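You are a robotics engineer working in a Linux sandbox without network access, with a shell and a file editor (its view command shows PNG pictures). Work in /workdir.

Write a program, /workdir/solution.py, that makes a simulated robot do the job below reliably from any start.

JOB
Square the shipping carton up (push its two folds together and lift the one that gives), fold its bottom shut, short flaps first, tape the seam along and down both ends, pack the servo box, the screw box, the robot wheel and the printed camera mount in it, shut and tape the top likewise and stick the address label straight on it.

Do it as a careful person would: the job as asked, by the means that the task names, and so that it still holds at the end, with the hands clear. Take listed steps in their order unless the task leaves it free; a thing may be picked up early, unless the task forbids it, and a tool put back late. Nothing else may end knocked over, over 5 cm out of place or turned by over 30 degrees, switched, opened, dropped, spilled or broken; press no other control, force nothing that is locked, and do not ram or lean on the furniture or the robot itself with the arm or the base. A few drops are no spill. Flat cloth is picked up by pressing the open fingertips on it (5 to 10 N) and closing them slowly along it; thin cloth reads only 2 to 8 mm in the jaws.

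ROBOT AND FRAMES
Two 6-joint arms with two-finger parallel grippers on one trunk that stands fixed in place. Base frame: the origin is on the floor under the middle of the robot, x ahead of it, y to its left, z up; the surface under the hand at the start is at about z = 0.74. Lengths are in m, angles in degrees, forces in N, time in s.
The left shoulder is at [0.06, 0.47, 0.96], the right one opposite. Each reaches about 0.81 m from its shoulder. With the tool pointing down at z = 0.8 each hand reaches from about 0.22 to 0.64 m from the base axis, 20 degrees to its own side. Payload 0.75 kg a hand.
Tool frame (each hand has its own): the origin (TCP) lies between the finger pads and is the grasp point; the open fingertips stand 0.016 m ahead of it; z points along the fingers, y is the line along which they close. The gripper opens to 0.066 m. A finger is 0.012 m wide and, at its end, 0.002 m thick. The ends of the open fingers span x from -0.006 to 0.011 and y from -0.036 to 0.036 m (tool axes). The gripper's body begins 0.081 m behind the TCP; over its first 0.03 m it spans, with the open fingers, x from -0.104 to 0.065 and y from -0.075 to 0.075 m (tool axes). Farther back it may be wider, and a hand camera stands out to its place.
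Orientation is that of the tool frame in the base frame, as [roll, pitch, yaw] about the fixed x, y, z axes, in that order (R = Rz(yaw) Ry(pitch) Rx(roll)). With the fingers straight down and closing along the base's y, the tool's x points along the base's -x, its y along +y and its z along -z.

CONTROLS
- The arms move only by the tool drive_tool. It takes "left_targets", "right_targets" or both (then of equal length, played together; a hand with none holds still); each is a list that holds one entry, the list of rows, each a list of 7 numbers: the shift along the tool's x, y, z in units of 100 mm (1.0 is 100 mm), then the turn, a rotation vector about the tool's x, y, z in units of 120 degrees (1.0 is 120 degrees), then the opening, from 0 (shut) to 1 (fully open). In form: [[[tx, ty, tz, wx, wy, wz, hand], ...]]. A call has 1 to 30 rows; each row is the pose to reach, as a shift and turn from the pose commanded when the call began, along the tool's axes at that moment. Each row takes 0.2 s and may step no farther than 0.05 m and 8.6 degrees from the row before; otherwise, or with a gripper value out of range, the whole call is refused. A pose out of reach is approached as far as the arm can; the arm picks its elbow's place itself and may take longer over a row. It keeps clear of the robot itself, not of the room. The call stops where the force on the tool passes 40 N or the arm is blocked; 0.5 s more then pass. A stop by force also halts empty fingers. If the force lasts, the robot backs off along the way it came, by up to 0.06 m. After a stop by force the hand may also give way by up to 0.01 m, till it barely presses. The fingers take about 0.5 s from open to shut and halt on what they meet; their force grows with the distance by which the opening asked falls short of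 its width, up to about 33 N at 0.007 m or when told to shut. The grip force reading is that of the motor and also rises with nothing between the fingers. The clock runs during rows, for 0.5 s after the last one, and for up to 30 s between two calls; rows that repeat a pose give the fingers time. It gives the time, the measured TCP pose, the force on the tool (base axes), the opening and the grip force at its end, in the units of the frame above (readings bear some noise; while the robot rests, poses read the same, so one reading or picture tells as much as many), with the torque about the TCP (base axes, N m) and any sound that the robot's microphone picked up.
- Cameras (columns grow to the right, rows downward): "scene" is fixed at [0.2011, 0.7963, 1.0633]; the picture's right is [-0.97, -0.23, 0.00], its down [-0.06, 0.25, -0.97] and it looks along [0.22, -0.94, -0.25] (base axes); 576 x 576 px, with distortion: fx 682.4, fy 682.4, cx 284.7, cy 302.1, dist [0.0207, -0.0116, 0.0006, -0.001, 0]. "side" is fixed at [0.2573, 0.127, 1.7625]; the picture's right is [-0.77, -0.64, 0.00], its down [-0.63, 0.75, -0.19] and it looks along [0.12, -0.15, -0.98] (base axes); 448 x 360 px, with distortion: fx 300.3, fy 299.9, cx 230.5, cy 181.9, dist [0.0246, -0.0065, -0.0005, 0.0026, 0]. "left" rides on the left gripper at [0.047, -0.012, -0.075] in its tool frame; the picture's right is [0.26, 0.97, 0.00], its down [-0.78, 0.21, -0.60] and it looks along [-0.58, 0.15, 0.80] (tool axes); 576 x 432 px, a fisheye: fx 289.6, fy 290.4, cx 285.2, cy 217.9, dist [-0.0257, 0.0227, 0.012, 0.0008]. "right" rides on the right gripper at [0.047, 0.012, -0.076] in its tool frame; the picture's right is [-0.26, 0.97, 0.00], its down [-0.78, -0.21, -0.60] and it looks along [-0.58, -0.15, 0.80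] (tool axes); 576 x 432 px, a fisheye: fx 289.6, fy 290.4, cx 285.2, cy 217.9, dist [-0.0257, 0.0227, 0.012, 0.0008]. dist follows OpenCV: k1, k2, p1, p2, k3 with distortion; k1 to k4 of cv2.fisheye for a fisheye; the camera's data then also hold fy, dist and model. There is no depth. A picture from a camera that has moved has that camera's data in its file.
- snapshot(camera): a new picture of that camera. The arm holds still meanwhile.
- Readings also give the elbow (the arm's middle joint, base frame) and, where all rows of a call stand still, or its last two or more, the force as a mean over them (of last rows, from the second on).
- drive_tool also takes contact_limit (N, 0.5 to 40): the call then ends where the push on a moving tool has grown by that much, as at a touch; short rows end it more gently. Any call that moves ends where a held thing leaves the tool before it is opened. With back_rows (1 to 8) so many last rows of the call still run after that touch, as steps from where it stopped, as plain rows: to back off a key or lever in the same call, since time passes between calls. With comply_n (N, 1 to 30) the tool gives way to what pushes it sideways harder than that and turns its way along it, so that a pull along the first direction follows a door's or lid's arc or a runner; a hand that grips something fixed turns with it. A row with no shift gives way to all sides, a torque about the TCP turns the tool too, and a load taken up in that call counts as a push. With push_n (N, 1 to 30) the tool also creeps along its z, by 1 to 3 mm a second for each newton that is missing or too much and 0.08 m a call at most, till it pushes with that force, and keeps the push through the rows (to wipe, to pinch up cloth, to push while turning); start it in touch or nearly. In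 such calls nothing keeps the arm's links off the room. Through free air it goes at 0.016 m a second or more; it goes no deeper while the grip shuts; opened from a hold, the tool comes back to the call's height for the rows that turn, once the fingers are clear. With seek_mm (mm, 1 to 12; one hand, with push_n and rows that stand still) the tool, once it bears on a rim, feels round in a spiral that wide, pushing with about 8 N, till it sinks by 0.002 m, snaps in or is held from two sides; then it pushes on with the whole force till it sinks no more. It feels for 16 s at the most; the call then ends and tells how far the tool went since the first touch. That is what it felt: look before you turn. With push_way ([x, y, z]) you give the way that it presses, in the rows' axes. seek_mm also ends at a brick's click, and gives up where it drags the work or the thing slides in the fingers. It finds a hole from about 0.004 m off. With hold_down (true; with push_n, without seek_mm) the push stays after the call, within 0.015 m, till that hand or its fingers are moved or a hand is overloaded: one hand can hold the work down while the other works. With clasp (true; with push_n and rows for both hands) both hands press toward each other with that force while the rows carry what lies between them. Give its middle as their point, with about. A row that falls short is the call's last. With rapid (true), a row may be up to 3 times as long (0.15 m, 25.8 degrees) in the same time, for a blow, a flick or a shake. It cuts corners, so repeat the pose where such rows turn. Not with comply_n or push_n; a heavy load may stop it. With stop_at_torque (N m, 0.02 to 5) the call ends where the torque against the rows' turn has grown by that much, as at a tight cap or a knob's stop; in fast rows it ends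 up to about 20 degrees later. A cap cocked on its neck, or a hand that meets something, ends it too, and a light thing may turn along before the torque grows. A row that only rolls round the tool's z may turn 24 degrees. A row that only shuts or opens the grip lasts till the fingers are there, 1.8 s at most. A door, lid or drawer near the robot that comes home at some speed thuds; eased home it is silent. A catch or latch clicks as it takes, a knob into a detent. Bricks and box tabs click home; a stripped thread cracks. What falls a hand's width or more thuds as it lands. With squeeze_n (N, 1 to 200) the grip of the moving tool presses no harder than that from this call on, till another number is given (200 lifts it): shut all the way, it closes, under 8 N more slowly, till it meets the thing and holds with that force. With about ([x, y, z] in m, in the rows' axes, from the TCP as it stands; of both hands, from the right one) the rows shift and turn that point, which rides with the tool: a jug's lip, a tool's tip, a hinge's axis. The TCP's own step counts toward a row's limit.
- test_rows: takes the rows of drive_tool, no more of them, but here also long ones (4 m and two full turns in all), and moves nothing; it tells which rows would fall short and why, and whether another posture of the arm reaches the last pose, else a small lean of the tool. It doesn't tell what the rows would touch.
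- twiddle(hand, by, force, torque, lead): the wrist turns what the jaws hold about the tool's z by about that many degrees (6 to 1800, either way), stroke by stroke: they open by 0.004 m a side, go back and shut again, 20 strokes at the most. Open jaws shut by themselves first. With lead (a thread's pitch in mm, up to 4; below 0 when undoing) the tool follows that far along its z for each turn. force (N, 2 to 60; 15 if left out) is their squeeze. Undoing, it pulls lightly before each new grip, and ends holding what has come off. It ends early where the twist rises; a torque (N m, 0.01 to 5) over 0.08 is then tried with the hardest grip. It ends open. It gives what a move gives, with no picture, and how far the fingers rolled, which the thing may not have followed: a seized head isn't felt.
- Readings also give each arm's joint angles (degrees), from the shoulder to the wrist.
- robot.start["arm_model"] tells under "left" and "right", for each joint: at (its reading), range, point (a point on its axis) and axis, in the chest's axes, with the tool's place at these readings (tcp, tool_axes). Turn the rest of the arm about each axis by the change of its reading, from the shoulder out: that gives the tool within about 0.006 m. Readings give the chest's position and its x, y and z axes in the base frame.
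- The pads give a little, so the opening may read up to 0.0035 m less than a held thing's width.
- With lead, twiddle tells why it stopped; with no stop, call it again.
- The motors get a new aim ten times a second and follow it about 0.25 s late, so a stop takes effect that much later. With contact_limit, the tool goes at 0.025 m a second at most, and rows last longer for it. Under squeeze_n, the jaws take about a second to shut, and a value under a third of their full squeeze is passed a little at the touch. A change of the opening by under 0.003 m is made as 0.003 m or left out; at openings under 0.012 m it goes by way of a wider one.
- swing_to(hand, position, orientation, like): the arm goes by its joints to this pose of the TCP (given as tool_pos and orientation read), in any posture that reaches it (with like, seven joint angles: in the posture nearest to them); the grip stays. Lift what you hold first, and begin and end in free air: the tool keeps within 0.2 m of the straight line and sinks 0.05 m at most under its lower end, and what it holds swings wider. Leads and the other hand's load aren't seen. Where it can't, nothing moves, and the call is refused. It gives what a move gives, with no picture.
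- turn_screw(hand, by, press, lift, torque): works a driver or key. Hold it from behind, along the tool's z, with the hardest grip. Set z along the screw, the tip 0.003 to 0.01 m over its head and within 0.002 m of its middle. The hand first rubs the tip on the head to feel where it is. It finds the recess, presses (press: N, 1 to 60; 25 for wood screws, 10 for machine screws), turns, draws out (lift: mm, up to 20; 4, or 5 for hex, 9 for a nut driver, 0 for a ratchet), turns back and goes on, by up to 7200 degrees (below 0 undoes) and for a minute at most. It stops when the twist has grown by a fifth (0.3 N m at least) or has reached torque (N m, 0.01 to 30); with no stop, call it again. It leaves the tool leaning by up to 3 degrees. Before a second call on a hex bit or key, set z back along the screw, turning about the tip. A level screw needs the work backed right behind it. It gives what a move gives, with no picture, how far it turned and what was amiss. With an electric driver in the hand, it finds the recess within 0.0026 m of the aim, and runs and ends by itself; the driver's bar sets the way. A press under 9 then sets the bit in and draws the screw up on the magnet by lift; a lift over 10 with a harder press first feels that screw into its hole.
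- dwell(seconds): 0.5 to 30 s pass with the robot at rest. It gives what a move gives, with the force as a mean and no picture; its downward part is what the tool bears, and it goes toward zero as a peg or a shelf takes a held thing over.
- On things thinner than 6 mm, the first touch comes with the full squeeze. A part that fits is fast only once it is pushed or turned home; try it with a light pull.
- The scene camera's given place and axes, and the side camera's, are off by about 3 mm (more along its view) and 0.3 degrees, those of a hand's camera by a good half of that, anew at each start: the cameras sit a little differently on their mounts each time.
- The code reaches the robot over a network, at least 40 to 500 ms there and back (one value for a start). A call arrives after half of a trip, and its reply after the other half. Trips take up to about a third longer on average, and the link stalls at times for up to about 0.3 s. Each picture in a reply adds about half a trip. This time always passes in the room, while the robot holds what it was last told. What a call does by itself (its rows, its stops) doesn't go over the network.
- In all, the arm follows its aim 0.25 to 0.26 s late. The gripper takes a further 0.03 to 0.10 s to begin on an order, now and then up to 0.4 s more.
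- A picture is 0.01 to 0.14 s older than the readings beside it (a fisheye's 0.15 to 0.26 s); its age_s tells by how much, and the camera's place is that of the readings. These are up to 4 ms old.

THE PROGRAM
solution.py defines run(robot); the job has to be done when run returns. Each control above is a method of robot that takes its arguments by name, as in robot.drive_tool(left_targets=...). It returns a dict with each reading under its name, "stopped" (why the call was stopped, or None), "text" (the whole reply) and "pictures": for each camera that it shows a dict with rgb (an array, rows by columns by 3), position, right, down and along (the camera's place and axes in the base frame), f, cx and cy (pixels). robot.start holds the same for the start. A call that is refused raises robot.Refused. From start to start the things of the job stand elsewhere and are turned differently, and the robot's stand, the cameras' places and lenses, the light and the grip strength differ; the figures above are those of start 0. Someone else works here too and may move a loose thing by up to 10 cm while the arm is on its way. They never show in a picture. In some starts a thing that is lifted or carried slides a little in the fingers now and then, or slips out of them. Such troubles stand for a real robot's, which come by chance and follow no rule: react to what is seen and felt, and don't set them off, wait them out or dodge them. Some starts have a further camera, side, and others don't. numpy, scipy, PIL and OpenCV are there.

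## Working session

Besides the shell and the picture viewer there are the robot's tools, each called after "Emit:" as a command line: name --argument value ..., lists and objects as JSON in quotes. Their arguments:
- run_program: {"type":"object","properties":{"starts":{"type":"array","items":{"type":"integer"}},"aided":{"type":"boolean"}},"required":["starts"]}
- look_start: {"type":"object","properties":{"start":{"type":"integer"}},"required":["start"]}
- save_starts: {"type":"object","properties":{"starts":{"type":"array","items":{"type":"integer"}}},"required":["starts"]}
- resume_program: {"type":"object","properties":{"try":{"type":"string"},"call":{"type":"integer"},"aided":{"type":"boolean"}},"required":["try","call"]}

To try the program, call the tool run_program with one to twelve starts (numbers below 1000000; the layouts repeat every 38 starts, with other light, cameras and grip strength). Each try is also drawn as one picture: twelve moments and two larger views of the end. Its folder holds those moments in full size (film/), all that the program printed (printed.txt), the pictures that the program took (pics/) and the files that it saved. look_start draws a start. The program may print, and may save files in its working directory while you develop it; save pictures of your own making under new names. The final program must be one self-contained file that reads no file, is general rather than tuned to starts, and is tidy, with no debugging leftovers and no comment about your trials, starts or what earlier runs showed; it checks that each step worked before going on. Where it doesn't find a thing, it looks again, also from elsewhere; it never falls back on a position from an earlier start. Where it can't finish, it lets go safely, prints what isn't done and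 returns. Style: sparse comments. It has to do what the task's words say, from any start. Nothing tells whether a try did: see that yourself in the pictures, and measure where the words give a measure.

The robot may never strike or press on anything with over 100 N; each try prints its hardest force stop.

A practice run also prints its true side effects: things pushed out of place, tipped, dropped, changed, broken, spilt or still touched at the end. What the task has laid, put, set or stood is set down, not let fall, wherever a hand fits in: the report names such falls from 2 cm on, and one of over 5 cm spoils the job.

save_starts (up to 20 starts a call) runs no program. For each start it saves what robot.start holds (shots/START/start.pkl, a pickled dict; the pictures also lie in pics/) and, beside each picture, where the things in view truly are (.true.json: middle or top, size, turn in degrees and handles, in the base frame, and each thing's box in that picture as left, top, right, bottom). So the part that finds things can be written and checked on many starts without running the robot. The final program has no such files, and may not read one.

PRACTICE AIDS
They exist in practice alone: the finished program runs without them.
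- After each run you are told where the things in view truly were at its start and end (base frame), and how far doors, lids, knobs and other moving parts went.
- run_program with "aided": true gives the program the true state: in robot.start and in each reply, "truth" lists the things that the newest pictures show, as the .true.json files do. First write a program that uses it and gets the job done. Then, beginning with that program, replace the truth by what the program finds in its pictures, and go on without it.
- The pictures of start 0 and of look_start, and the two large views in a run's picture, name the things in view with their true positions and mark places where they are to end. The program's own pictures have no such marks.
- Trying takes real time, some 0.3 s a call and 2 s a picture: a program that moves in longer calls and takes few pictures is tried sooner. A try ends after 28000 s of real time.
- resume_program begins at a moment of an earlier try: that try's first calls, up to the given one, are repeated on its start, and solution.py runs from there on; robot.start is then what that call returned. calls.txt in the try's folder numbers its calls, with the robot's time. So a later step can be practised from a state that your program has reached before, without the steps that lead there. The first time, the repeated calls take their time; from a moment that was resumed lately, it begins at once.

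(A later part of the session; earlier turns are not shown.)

View /workdir/v/a.png

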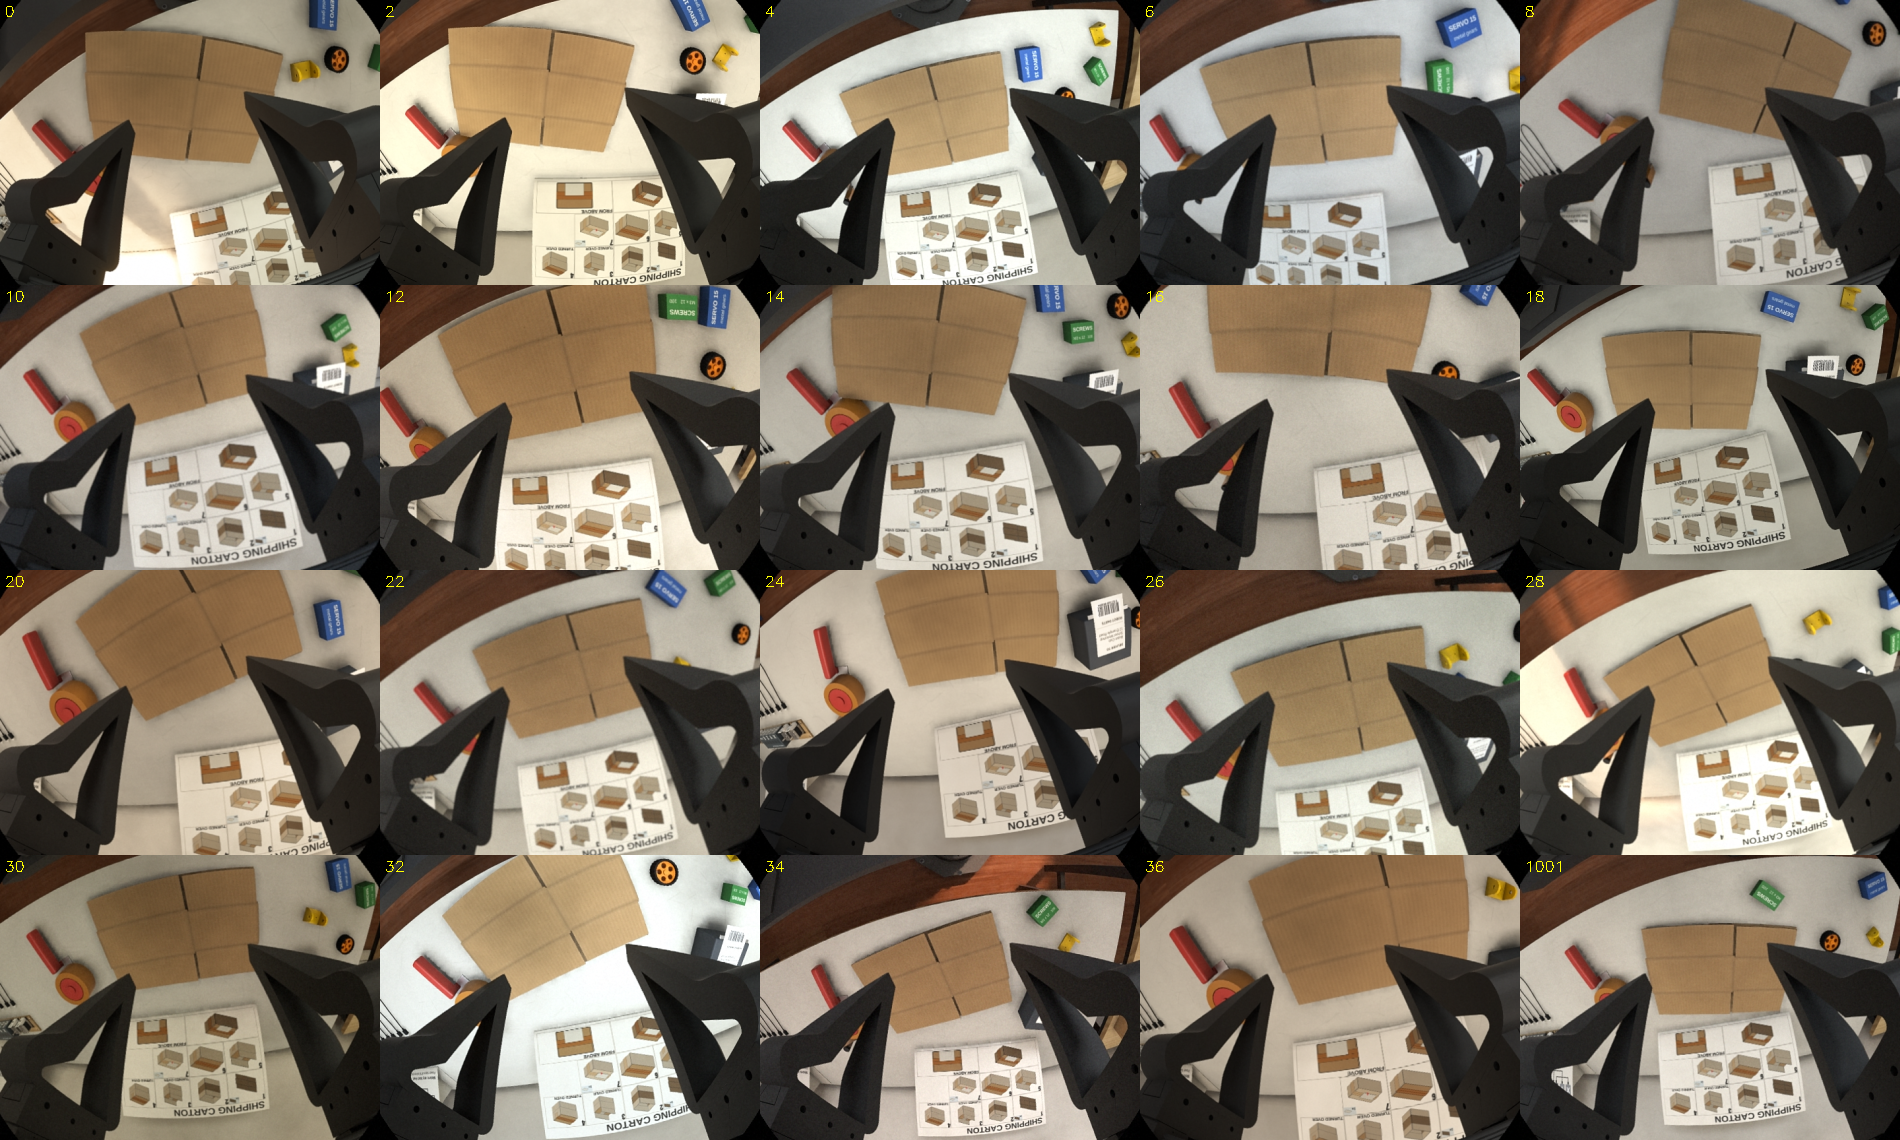

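View /workdir/v/b.png

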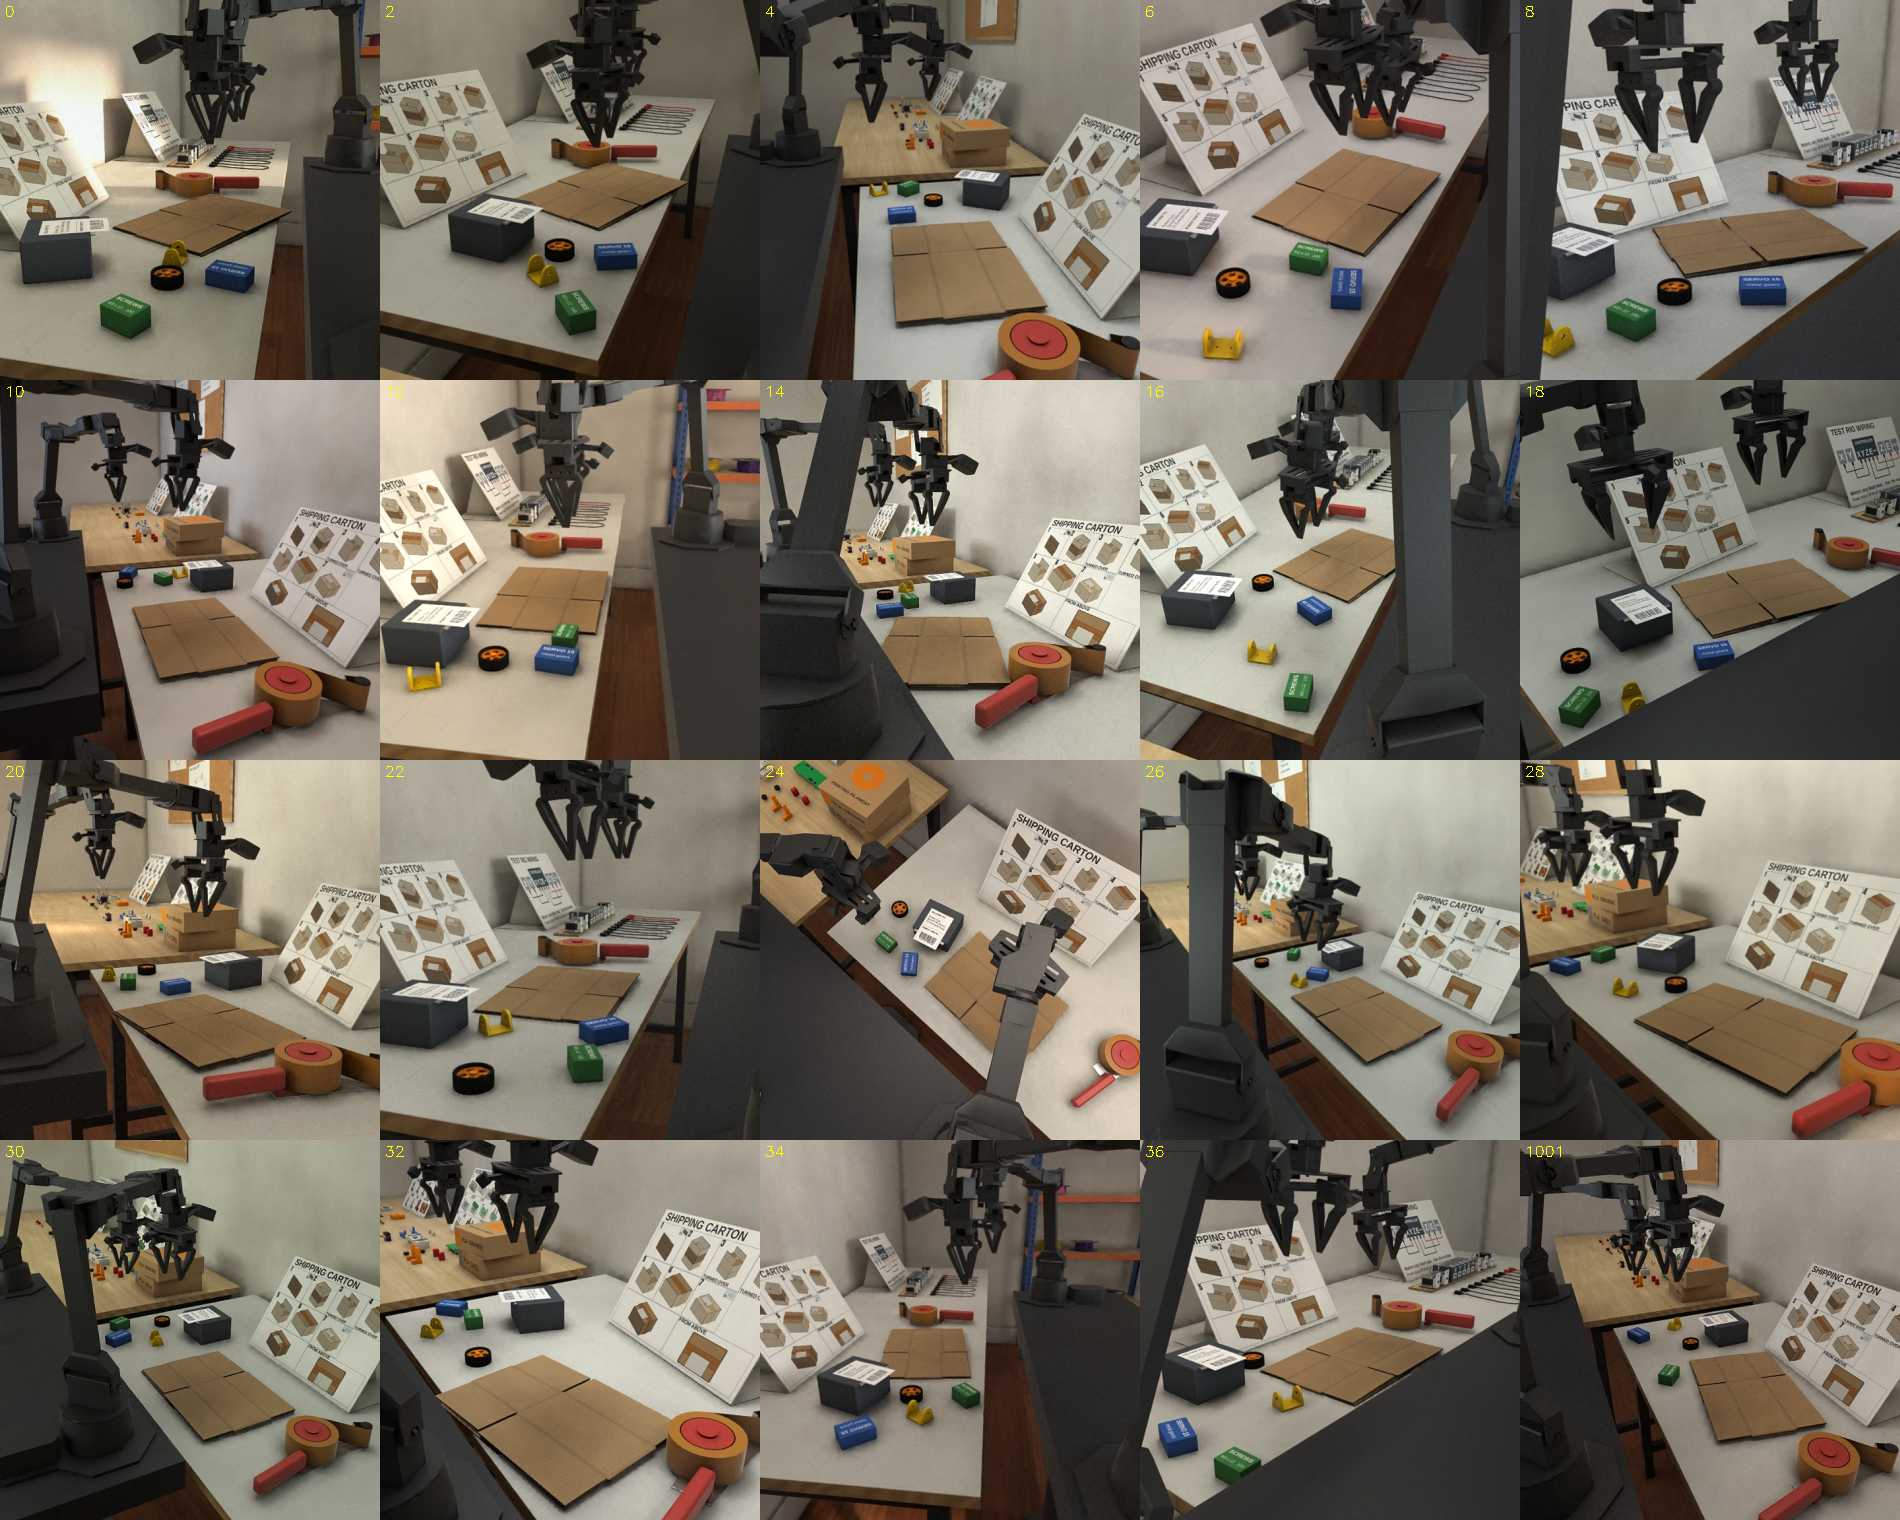

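```bash
cd /workdir; ls; cat mk.sh; wc -l src/*.py exp/*.py
```

```text
__pycache__
armfit.py
chk.py
exp
lay.py
mk.sh
pics
runs
shots
solution.py
src
start0
tab.py
tools.py
v
#!/bin/bash
# mk.sh file... : builds solution.py from src parts
cd /workdir; cat "$@" > solution.py; python3 -m py_compile solution.py
   95 src/bot.py
   57 src/cam.py
   71 src/dbg.py
  125 src/kin.py
   38 exp/e1.py
   40 exp/e10.py
   25 exp/e11.py
   30 exp/e12.py
   23 exp/e13.py
   31 exp/e14.py
   21 exp/e15.py
   28 exp/e16.py
   35 exp/e17.py
   21 exp/e18.py
   21 exp/e19.py
   29 exp/e2.py
   26 exp/e3.py
   33 exp/e4.py
   24 exp/e5.py
   35 exp/e6.py
   26 exp/e7.py
   34 exp/e8.py
   31 exp/e9.py
  271 exp/util.py
 1170 total
```

```bash
cd /workdir; cat src/kin.py src/bot.py src/cam.py src/dbg.py
```

```text
import math
import time

import cv2
import numpy as np
from scipy.optimize import least_squares
from scipy.spatial.transform import Rotation as Rot

X, Y, Z = np.eye(3)
SIDE = {'left': 1.0, 'right': -1.0}
UPPER, FORE, HAND = 0.30594, 0.3, 0.2
Q_LOW = np.array([-175, -104, 2, -175, -105, -175.0])
Q_HIGH = np.array([175, 70, 178, 175, 126, 175.0])
MIRROR = np.diag([1.0, -1.0, 1.0])


def vec(*a):
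    return np.array(a, float)


def unit(v):
    v = np.asarray(v, float)
    return v / np.linalg.norm(v)


def turn(axis, deg):
    return Rot.from_rotvec(unit(axis) * math.radians(deg)).as_matrix()


def heading(deg):
    return vec(math.cos(math.radians(deg)), math.sin(math.radians(deg)), 0)


def bearing(v):
    return math.degrees(math.atan2(v[1], v[0]))


def wrap(deg, period=360):
    return (deg + period / 2) % period - period / 2


def angle_between(Ra, Rb):
    return math.degrees(math.acos(np.clip((np.trace(Ra.T @ Rb) - 1) / 2, -1, 1)))


def frame(z, x=None, y=None):
    z = unit(z)
    if x is not None:
        x = unit(x - z * (z @ x))
        return np.column_stack([x, np.cross(z, x), z])
    y = unit(y - z * (z @ y))
    return np.column_stack([np.cross(y, z), y, z])


def shoulder(hand):
    return vec(0.06, 0.47 * SIDE[hand], 0.96)


def _rx(a):
    c, s = math.cos(a), math.sin(a)
    return np.array([[1, 0, 0], [0, c, -s], [0, s, c]])


def _ry(a):
    c, s = math.cos(a), math.sin(a)
    return np.array([[c, 0, s], [0, 1, 0], [-s, 0, c]])


def _rz(a):
    c, s = math.cos(a), math.sin(a)
    return np.array([[c, -s, 0], [s, c, 0], [0, 0, 1]])


FLANGE = _ry(math.pi / 2)
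CRANK = math.atan2(0.06, 0.3)


def forward(hand, q):
    """TCP, tool axes, elbow and wrist for six joint angles."""
    a = np.radians(q)
    R = _rz(a[0])
    elbow = R @ _ry(a[1] + CRANK) @ vec(0, 0, UPPER)
    R = R @ _ry(a[1] + a[2] - math.pi / 2)
    wrist = elbow + R[:, 0] * FORE
    R = R @ _rx(a[3]) @ _ry(a[4]) @ _rx(a[5]) @ FLANGE
    tcp = wrist + R[:, 2] * HAND
    if hand == 'left':
        tcp, elbow, wrist, R = MIRROR @ tcp, MIRROR @ elbow, MIRROR @ wrist, MIRROR @ R @ MIRROR
    s = shoulder(hand)
    return tcp + s, R, elbow + s, wrist + s


def inverse(hand, p, R):
    """Both elbow-up wrist postures for a pose, not checked against the limits."""
    p = p - shoulder(hand)
    if hand == 'left':
        p, R = MIRROR @ p, MIRROR @ R @ MIRROR
    w = p - R[:, 2] * HAND
    r, d = math.hypot(w[0], w[1]), np.linalg.norm(w)
    if not 0.05 < d < UPPER + FORE - 1e-4:
        return []
    bend = math.acos((d * d - UPPER ** 2 - FORE ** 2) / (2 * UPPER * FORE))
    lean = math.atan2(r, w[2]) - math.atan2(FORE * math.sin(bend), UPPER + FORE * math.cos(bend))
    q = [math.atan2(w[1], w[0]), lean - CRANK, bend + CRANK]
    W = (_rz(q[0]) @ _ry(q[1] + q[2] - math.pi / 2)).T @ R @ FLANGE.T
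    b = math.acos(np.clip(W[0, 0], -1, 1))
    a, c = math.atan2(W[1, 0], -W[2, 0]), math.atan2(W[0, 1], W[0, 2])
    return [np.degrees(q + [a, b, c]),
            np.degrees(q + [wrap(a + math.pi, 2 * math.pi), -b, wrap(c + math.pi, 2 * math.pi)])]


def margin(q):
    m = np.minimum(q - Q_LOW, Q_HIGH - q)
    m[2] = min(m[2], q[2] - 14)
    return m.min()


def follow(hand, q, p, R):
    """The posture for a pose that continues from q."""
    best = None
    for s in inverse(hand, p, R):
        s = q + wrap(s - q)
        if best is None or np.abs(s - q).sum() < np.abs(best - q).sum():
            best = s
    return best


class Failed(Exception):
    pass


def between(a, b, t):
    """Pose (p, R, opening) part of the way from a to b."""
    step = Rot.from_matrix(a[1].T @ b[1]).as_rotvec()
    return a[0] + (b[0] - a[0]) * t, a[1] @ Rot.from_rotvec(step * t).as_matrix(), a[2] + (b[2] - a[2]) * t


class Arms:
    """Keeps the commanded poses and turns base-frame waypoints into rows."""

    def __init__(self, robot):
        self.robot = robot
        self.last = dict(robot.start)
        self.cmd = {h: self.pose(h) + (min(1.0, self.gap(h) / 0.066),) for h in SIDE}

    def take(self, reply):
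        self.last.update({k: v for k, v in reply.items() if k != 'pictures'})
        return reply

    def pose(self, hand):
        R = Rot.from_euler('xyz', self.last[hand + '_orientation'], degrees=True).as_matrix()
        return np.array(self.last[hand + '_tool_pos'], float), R

    def gap(self, hand):
        return self.last[hand + '_finger_gap']

    def joints(self, hand):
        return np.delete(np.array(self.last[hand + '_joint angles'], float), 2)

    def force(self, hand):
        return np.array(self.last[hand + '_ft_force'], float)

    def full(self, hand, way):
        out, now = [], self.cmd[hand]
        for w in way:
            w = tuple(w) + (None,) * (3 - len(w))
            now = tuple(old if new is None else new for old, new in zip(now, w))
            out.append(now)
        return out

    def move(self, step=0.04, spin=8.0, **kw):
        ways = {h: self.full(h, kw.pop(h)) for h in SIDE if h in kw}
        rows = {h: [] for h in ways}
        prev = {h: self.cmd[h] for h in ways}
        for k in range(max(len(w) for w in ways.values())):
            goal = {h: w[min(k, len(w) - 1)] for h, w in ways.items()}
            n = max(max(np.linalg.norm(goal[h][0] - prev[h][0]) / step,
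                        angle_between(goal[h][1], prev[h][1]) / spin) for h in ways)
            n = max(1, math.ceil(n - 1e-6))
            for h in ways:
                rows[h] += [between(prev[h], goal[h], (i + 1) / n) for i in range(n)]
            prev = goal
        total = len(next(iter(rows.values())))
        calls = math.ceil(total / 30)
        size = math.ceil(total / calls)
        for i in range(0, total, size):
            reply = self.drive({h: r[i:i + size] for h, r in rows.items()}, **kw)
            if reply['stopped']:
                break
        return reply

    def drive(self, rows, **kw):
        args = {}
        for h, poses in rows.items():
            p0, R0, _ = self.cmd[h]
            args[h + '_targets'] = [[
                [*map(float, R0.T @ (p - p0) * 10),
                 *map(float, np.degrees(Rot.from_matrix(R0.T @ R).as_rotvec()) / 120), float(np.clip(g, 0, 1))]
                for p, R, g in poses]]
        reply = self.take(self.robot.drive_tool(**args, **kw))
        for h, poses in rows.items():
            self.cmd[h] = poses[-1]
            if reply['stopped'] or h + ' hand out of reach' in reply['text']:
                self.cmd[h] = self.pose(h) + (poses[-1][2],)
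        return reply

    def swing(self, hand, p, R, like=None):
        args = dict(hand=hand, position=[float(v) for v in p],
                    orientation=[float(v) for v in Rot.from_matrix(R).as_euler('xyz', degrees=True)])
        if like is not None:
            args['like'] = [float(v) for v in np.insert(like, 2, 0)]
        reply = self.take(self.robot.swing_to(**args))
        self.cmd[hand] = (np.array(p, float), R, self.cmd[hand][2])
        return reply

    def grip(self, hand, opening, **kw):
        return self.move(**{hand: [(None, None, opening)] * 2}, **kw)

    def look(self, camera):
        return self.take(self.robot.snapshot(camera=camera))['pictures'][camera]


class View:
    """A picture with its camera."""

    def __init__(self, pic):
        self.rgb = np.asarray(pic['rgb'])
        self.eye = np.array(pic['position'], float)
        axes = np.column_stack([pic['right'], pic['down'], pic['along']])
        self.axes = Rot.from_matrix(axes).as_matrix()
        self.f = vec(pic['f'], pic.get('fy', pic['f']))
        self.c = vec(pic['cx'], pic['cy'])
        self.fisheye = pic.get('model') == 'fisheye'
        self.k = np.zeros(5)
        dist = np.ravel(pic.get('dist', ()))
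        self.k[:len(dist)] = dist

    def project(self, points):
        q = (np.asarray(points, float) - self.eye) @ self.axes
        k = self.k
        if self.fisheye:
            r = np.hypot(q[..., 0], q[..., 1]) + 1e-12
            t = np.minimum(np.arctan2(r, q[..., 2]), 1.45)
            t2 = t * t
            return q[..., :2] * (t * (1 + t2 * (k[0] + t2 * (k[1] + t2 * (k[2] + t2 * k[3])))) / r)[..., None] * self.f + self.c
        depth = np.maximum(q[..., 2], 1e-3)
        x, y = np.clip(q[..., 0] / depth, -1.5, 1.5), np.clip(q[..., 1] / depth, -1.5, 1.5)
        r2 = x * x + y * y
        g = 1 + r2 * (k[0] + r2 * (k[1] + r2 * k[4]))
        return np.stack([x * g + 2 * k[2] * x * y + k[3] * (r2 + 2 * x * x),
                         y * g + k[2] * (r2 + 2 * y * y) + 2 * k[3] * x * y], -1) * self.f + self.c

    def rays(self, pixels):
        d = (np.asarray(pixels, float) - self.c) / self.f
        k = self.k
        if self.fisheye:
            r = np.linalg.norm(d, axis=-1) + 1e-12
            t = r.copy()
            for _ in range(8):
                t2 = t * t
                t = t - (t * (1 + t2 * (k[0] + t2 * (k[1] + t2 * (k[2] + t2 * k[3])))) - r) / (
                    1 + t2 * (3 * k[0] + t2 * (5 * k[1] + t2 * (7 * k[2] + t2 * 9 * k[3]))))
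            q = np.concatenate([d * (np.sin(t) / r)[..., None], np.cos(t)[..., None]], -1)
        else:
            K = np.eye(3)
            u = cv2.undistortPoints(d.reshape(-1, 1, 2), K, k).reshape(d.shape)
            q = np.concatenate([u, np.ones(u.shape[:-1] + (1,))], -1)
            q /= np.linalg.norm(q, axis=-1, keepdims=True)
        return q @ self.axes.T

    def on_plane(self, pixels, point, normal=Z):
        d = self.rays(pixels)
        return self.eye + d * (((point - self.eye) @ normal) / (d @ normal))[..., None]

    def sample(self, points, image=None):
        px = self.project(points).astype(np.float32)
        return cv2.remap(self.rgb if image is None else image, px[..., 0], px[..., 1], cv2.INTER_LINEAR)


np.set_printoptions(precision=4, suppress=True, linewidth=200)
DOWN = frame(-Z, x=-X)


def truth(A, cams=()):
    for c in cams:
        A.look(c)
    return {t['name'].replace('shipping carton ', ''): t for t in A.last.get('truth', [])}


def extra(reply):
    keep = []
    for l in reply['text'].split('\n'):
        if not l.startswith(('left_', 'right_', 'chest', 'time_s')) and 'joints allow' not in l:
            keep.append(l)
    return keep


def show(A, tag='', reply=None, hands=('left', 'right')):
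    s = '[%s] t=%.1f' % (tag, A.last['time_s'])
    for h in hands:
        p, R = A.pose(h)
        s += '\n   %s p=%s lag=%s dR=%.1f F=%s gap=%.4f q=%s' % (h[0], p, ((A.cmd[h][0] - p) * 1000).round(1), angle_between(R, A.cmd[h][1]), A.force(h), A.gap(h), A.joints(h))
    if reply is not None and extra(reply):
        s += '\n   ' + ' | '.join(extra(reply))
    print(s)


def carton_state(A, cams=()):
    T = truth(A, cams)
    c = T.get('shipping carton')
    s = 'carton %s yaw %s tilt %s ' % (c['centre'], c.get('yaw'), c.get('tilt')) if c else ''
    s += ' '.join('%s=%.0f' % (''.join(w[0] for w in k.split()), t['now']) for k, t in sorted(T.items()) if 'now' in t)
    print('   ', s)
    return T


import json as _json, os as _os, glob as _glob
_plain_take, _plain_init = Arms.take, Arms.__init__
_LOG = []


def _log_state(A):
    with open('cmds.jsonl', 'a') as f:
        f.write(_json.dumps({'t': A.last['time_s'], 'cmd': {h: [c[0].tolist(), c[1].tolist(), c[2]] for h, c in A.cmd.items()},
                             'read': {k: (v.tolist() if hasattr(v, 'tolist') else v) for k, v in A.last.items() if k.startswith(('left_', 'right_', 'stopped', 'truth'))}}) + '\n')


def _wrap(name):
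    plain = getattr(Arms, name)

    def f(self, *a, **k):
        r = plain(self, *a, **k)
        _log_state(self)
        return r
    setattr(Arms, name, f)


_wrap('drive'); _wrap('swing')


def resume_cmd(A, name):
    best = None
    for l in open('/workdir/runs/%s/cmds.jsonl' % name):
        j = _json.loads(l)
        if j['t'] <= A.last['time_s'] + 0.05:
            best = j
    A.cmd = {h: (np.array(c[0]), np.array(c[1]), c[2]) for h, c in best['cmd'].items()}
    _log_state(A)
```

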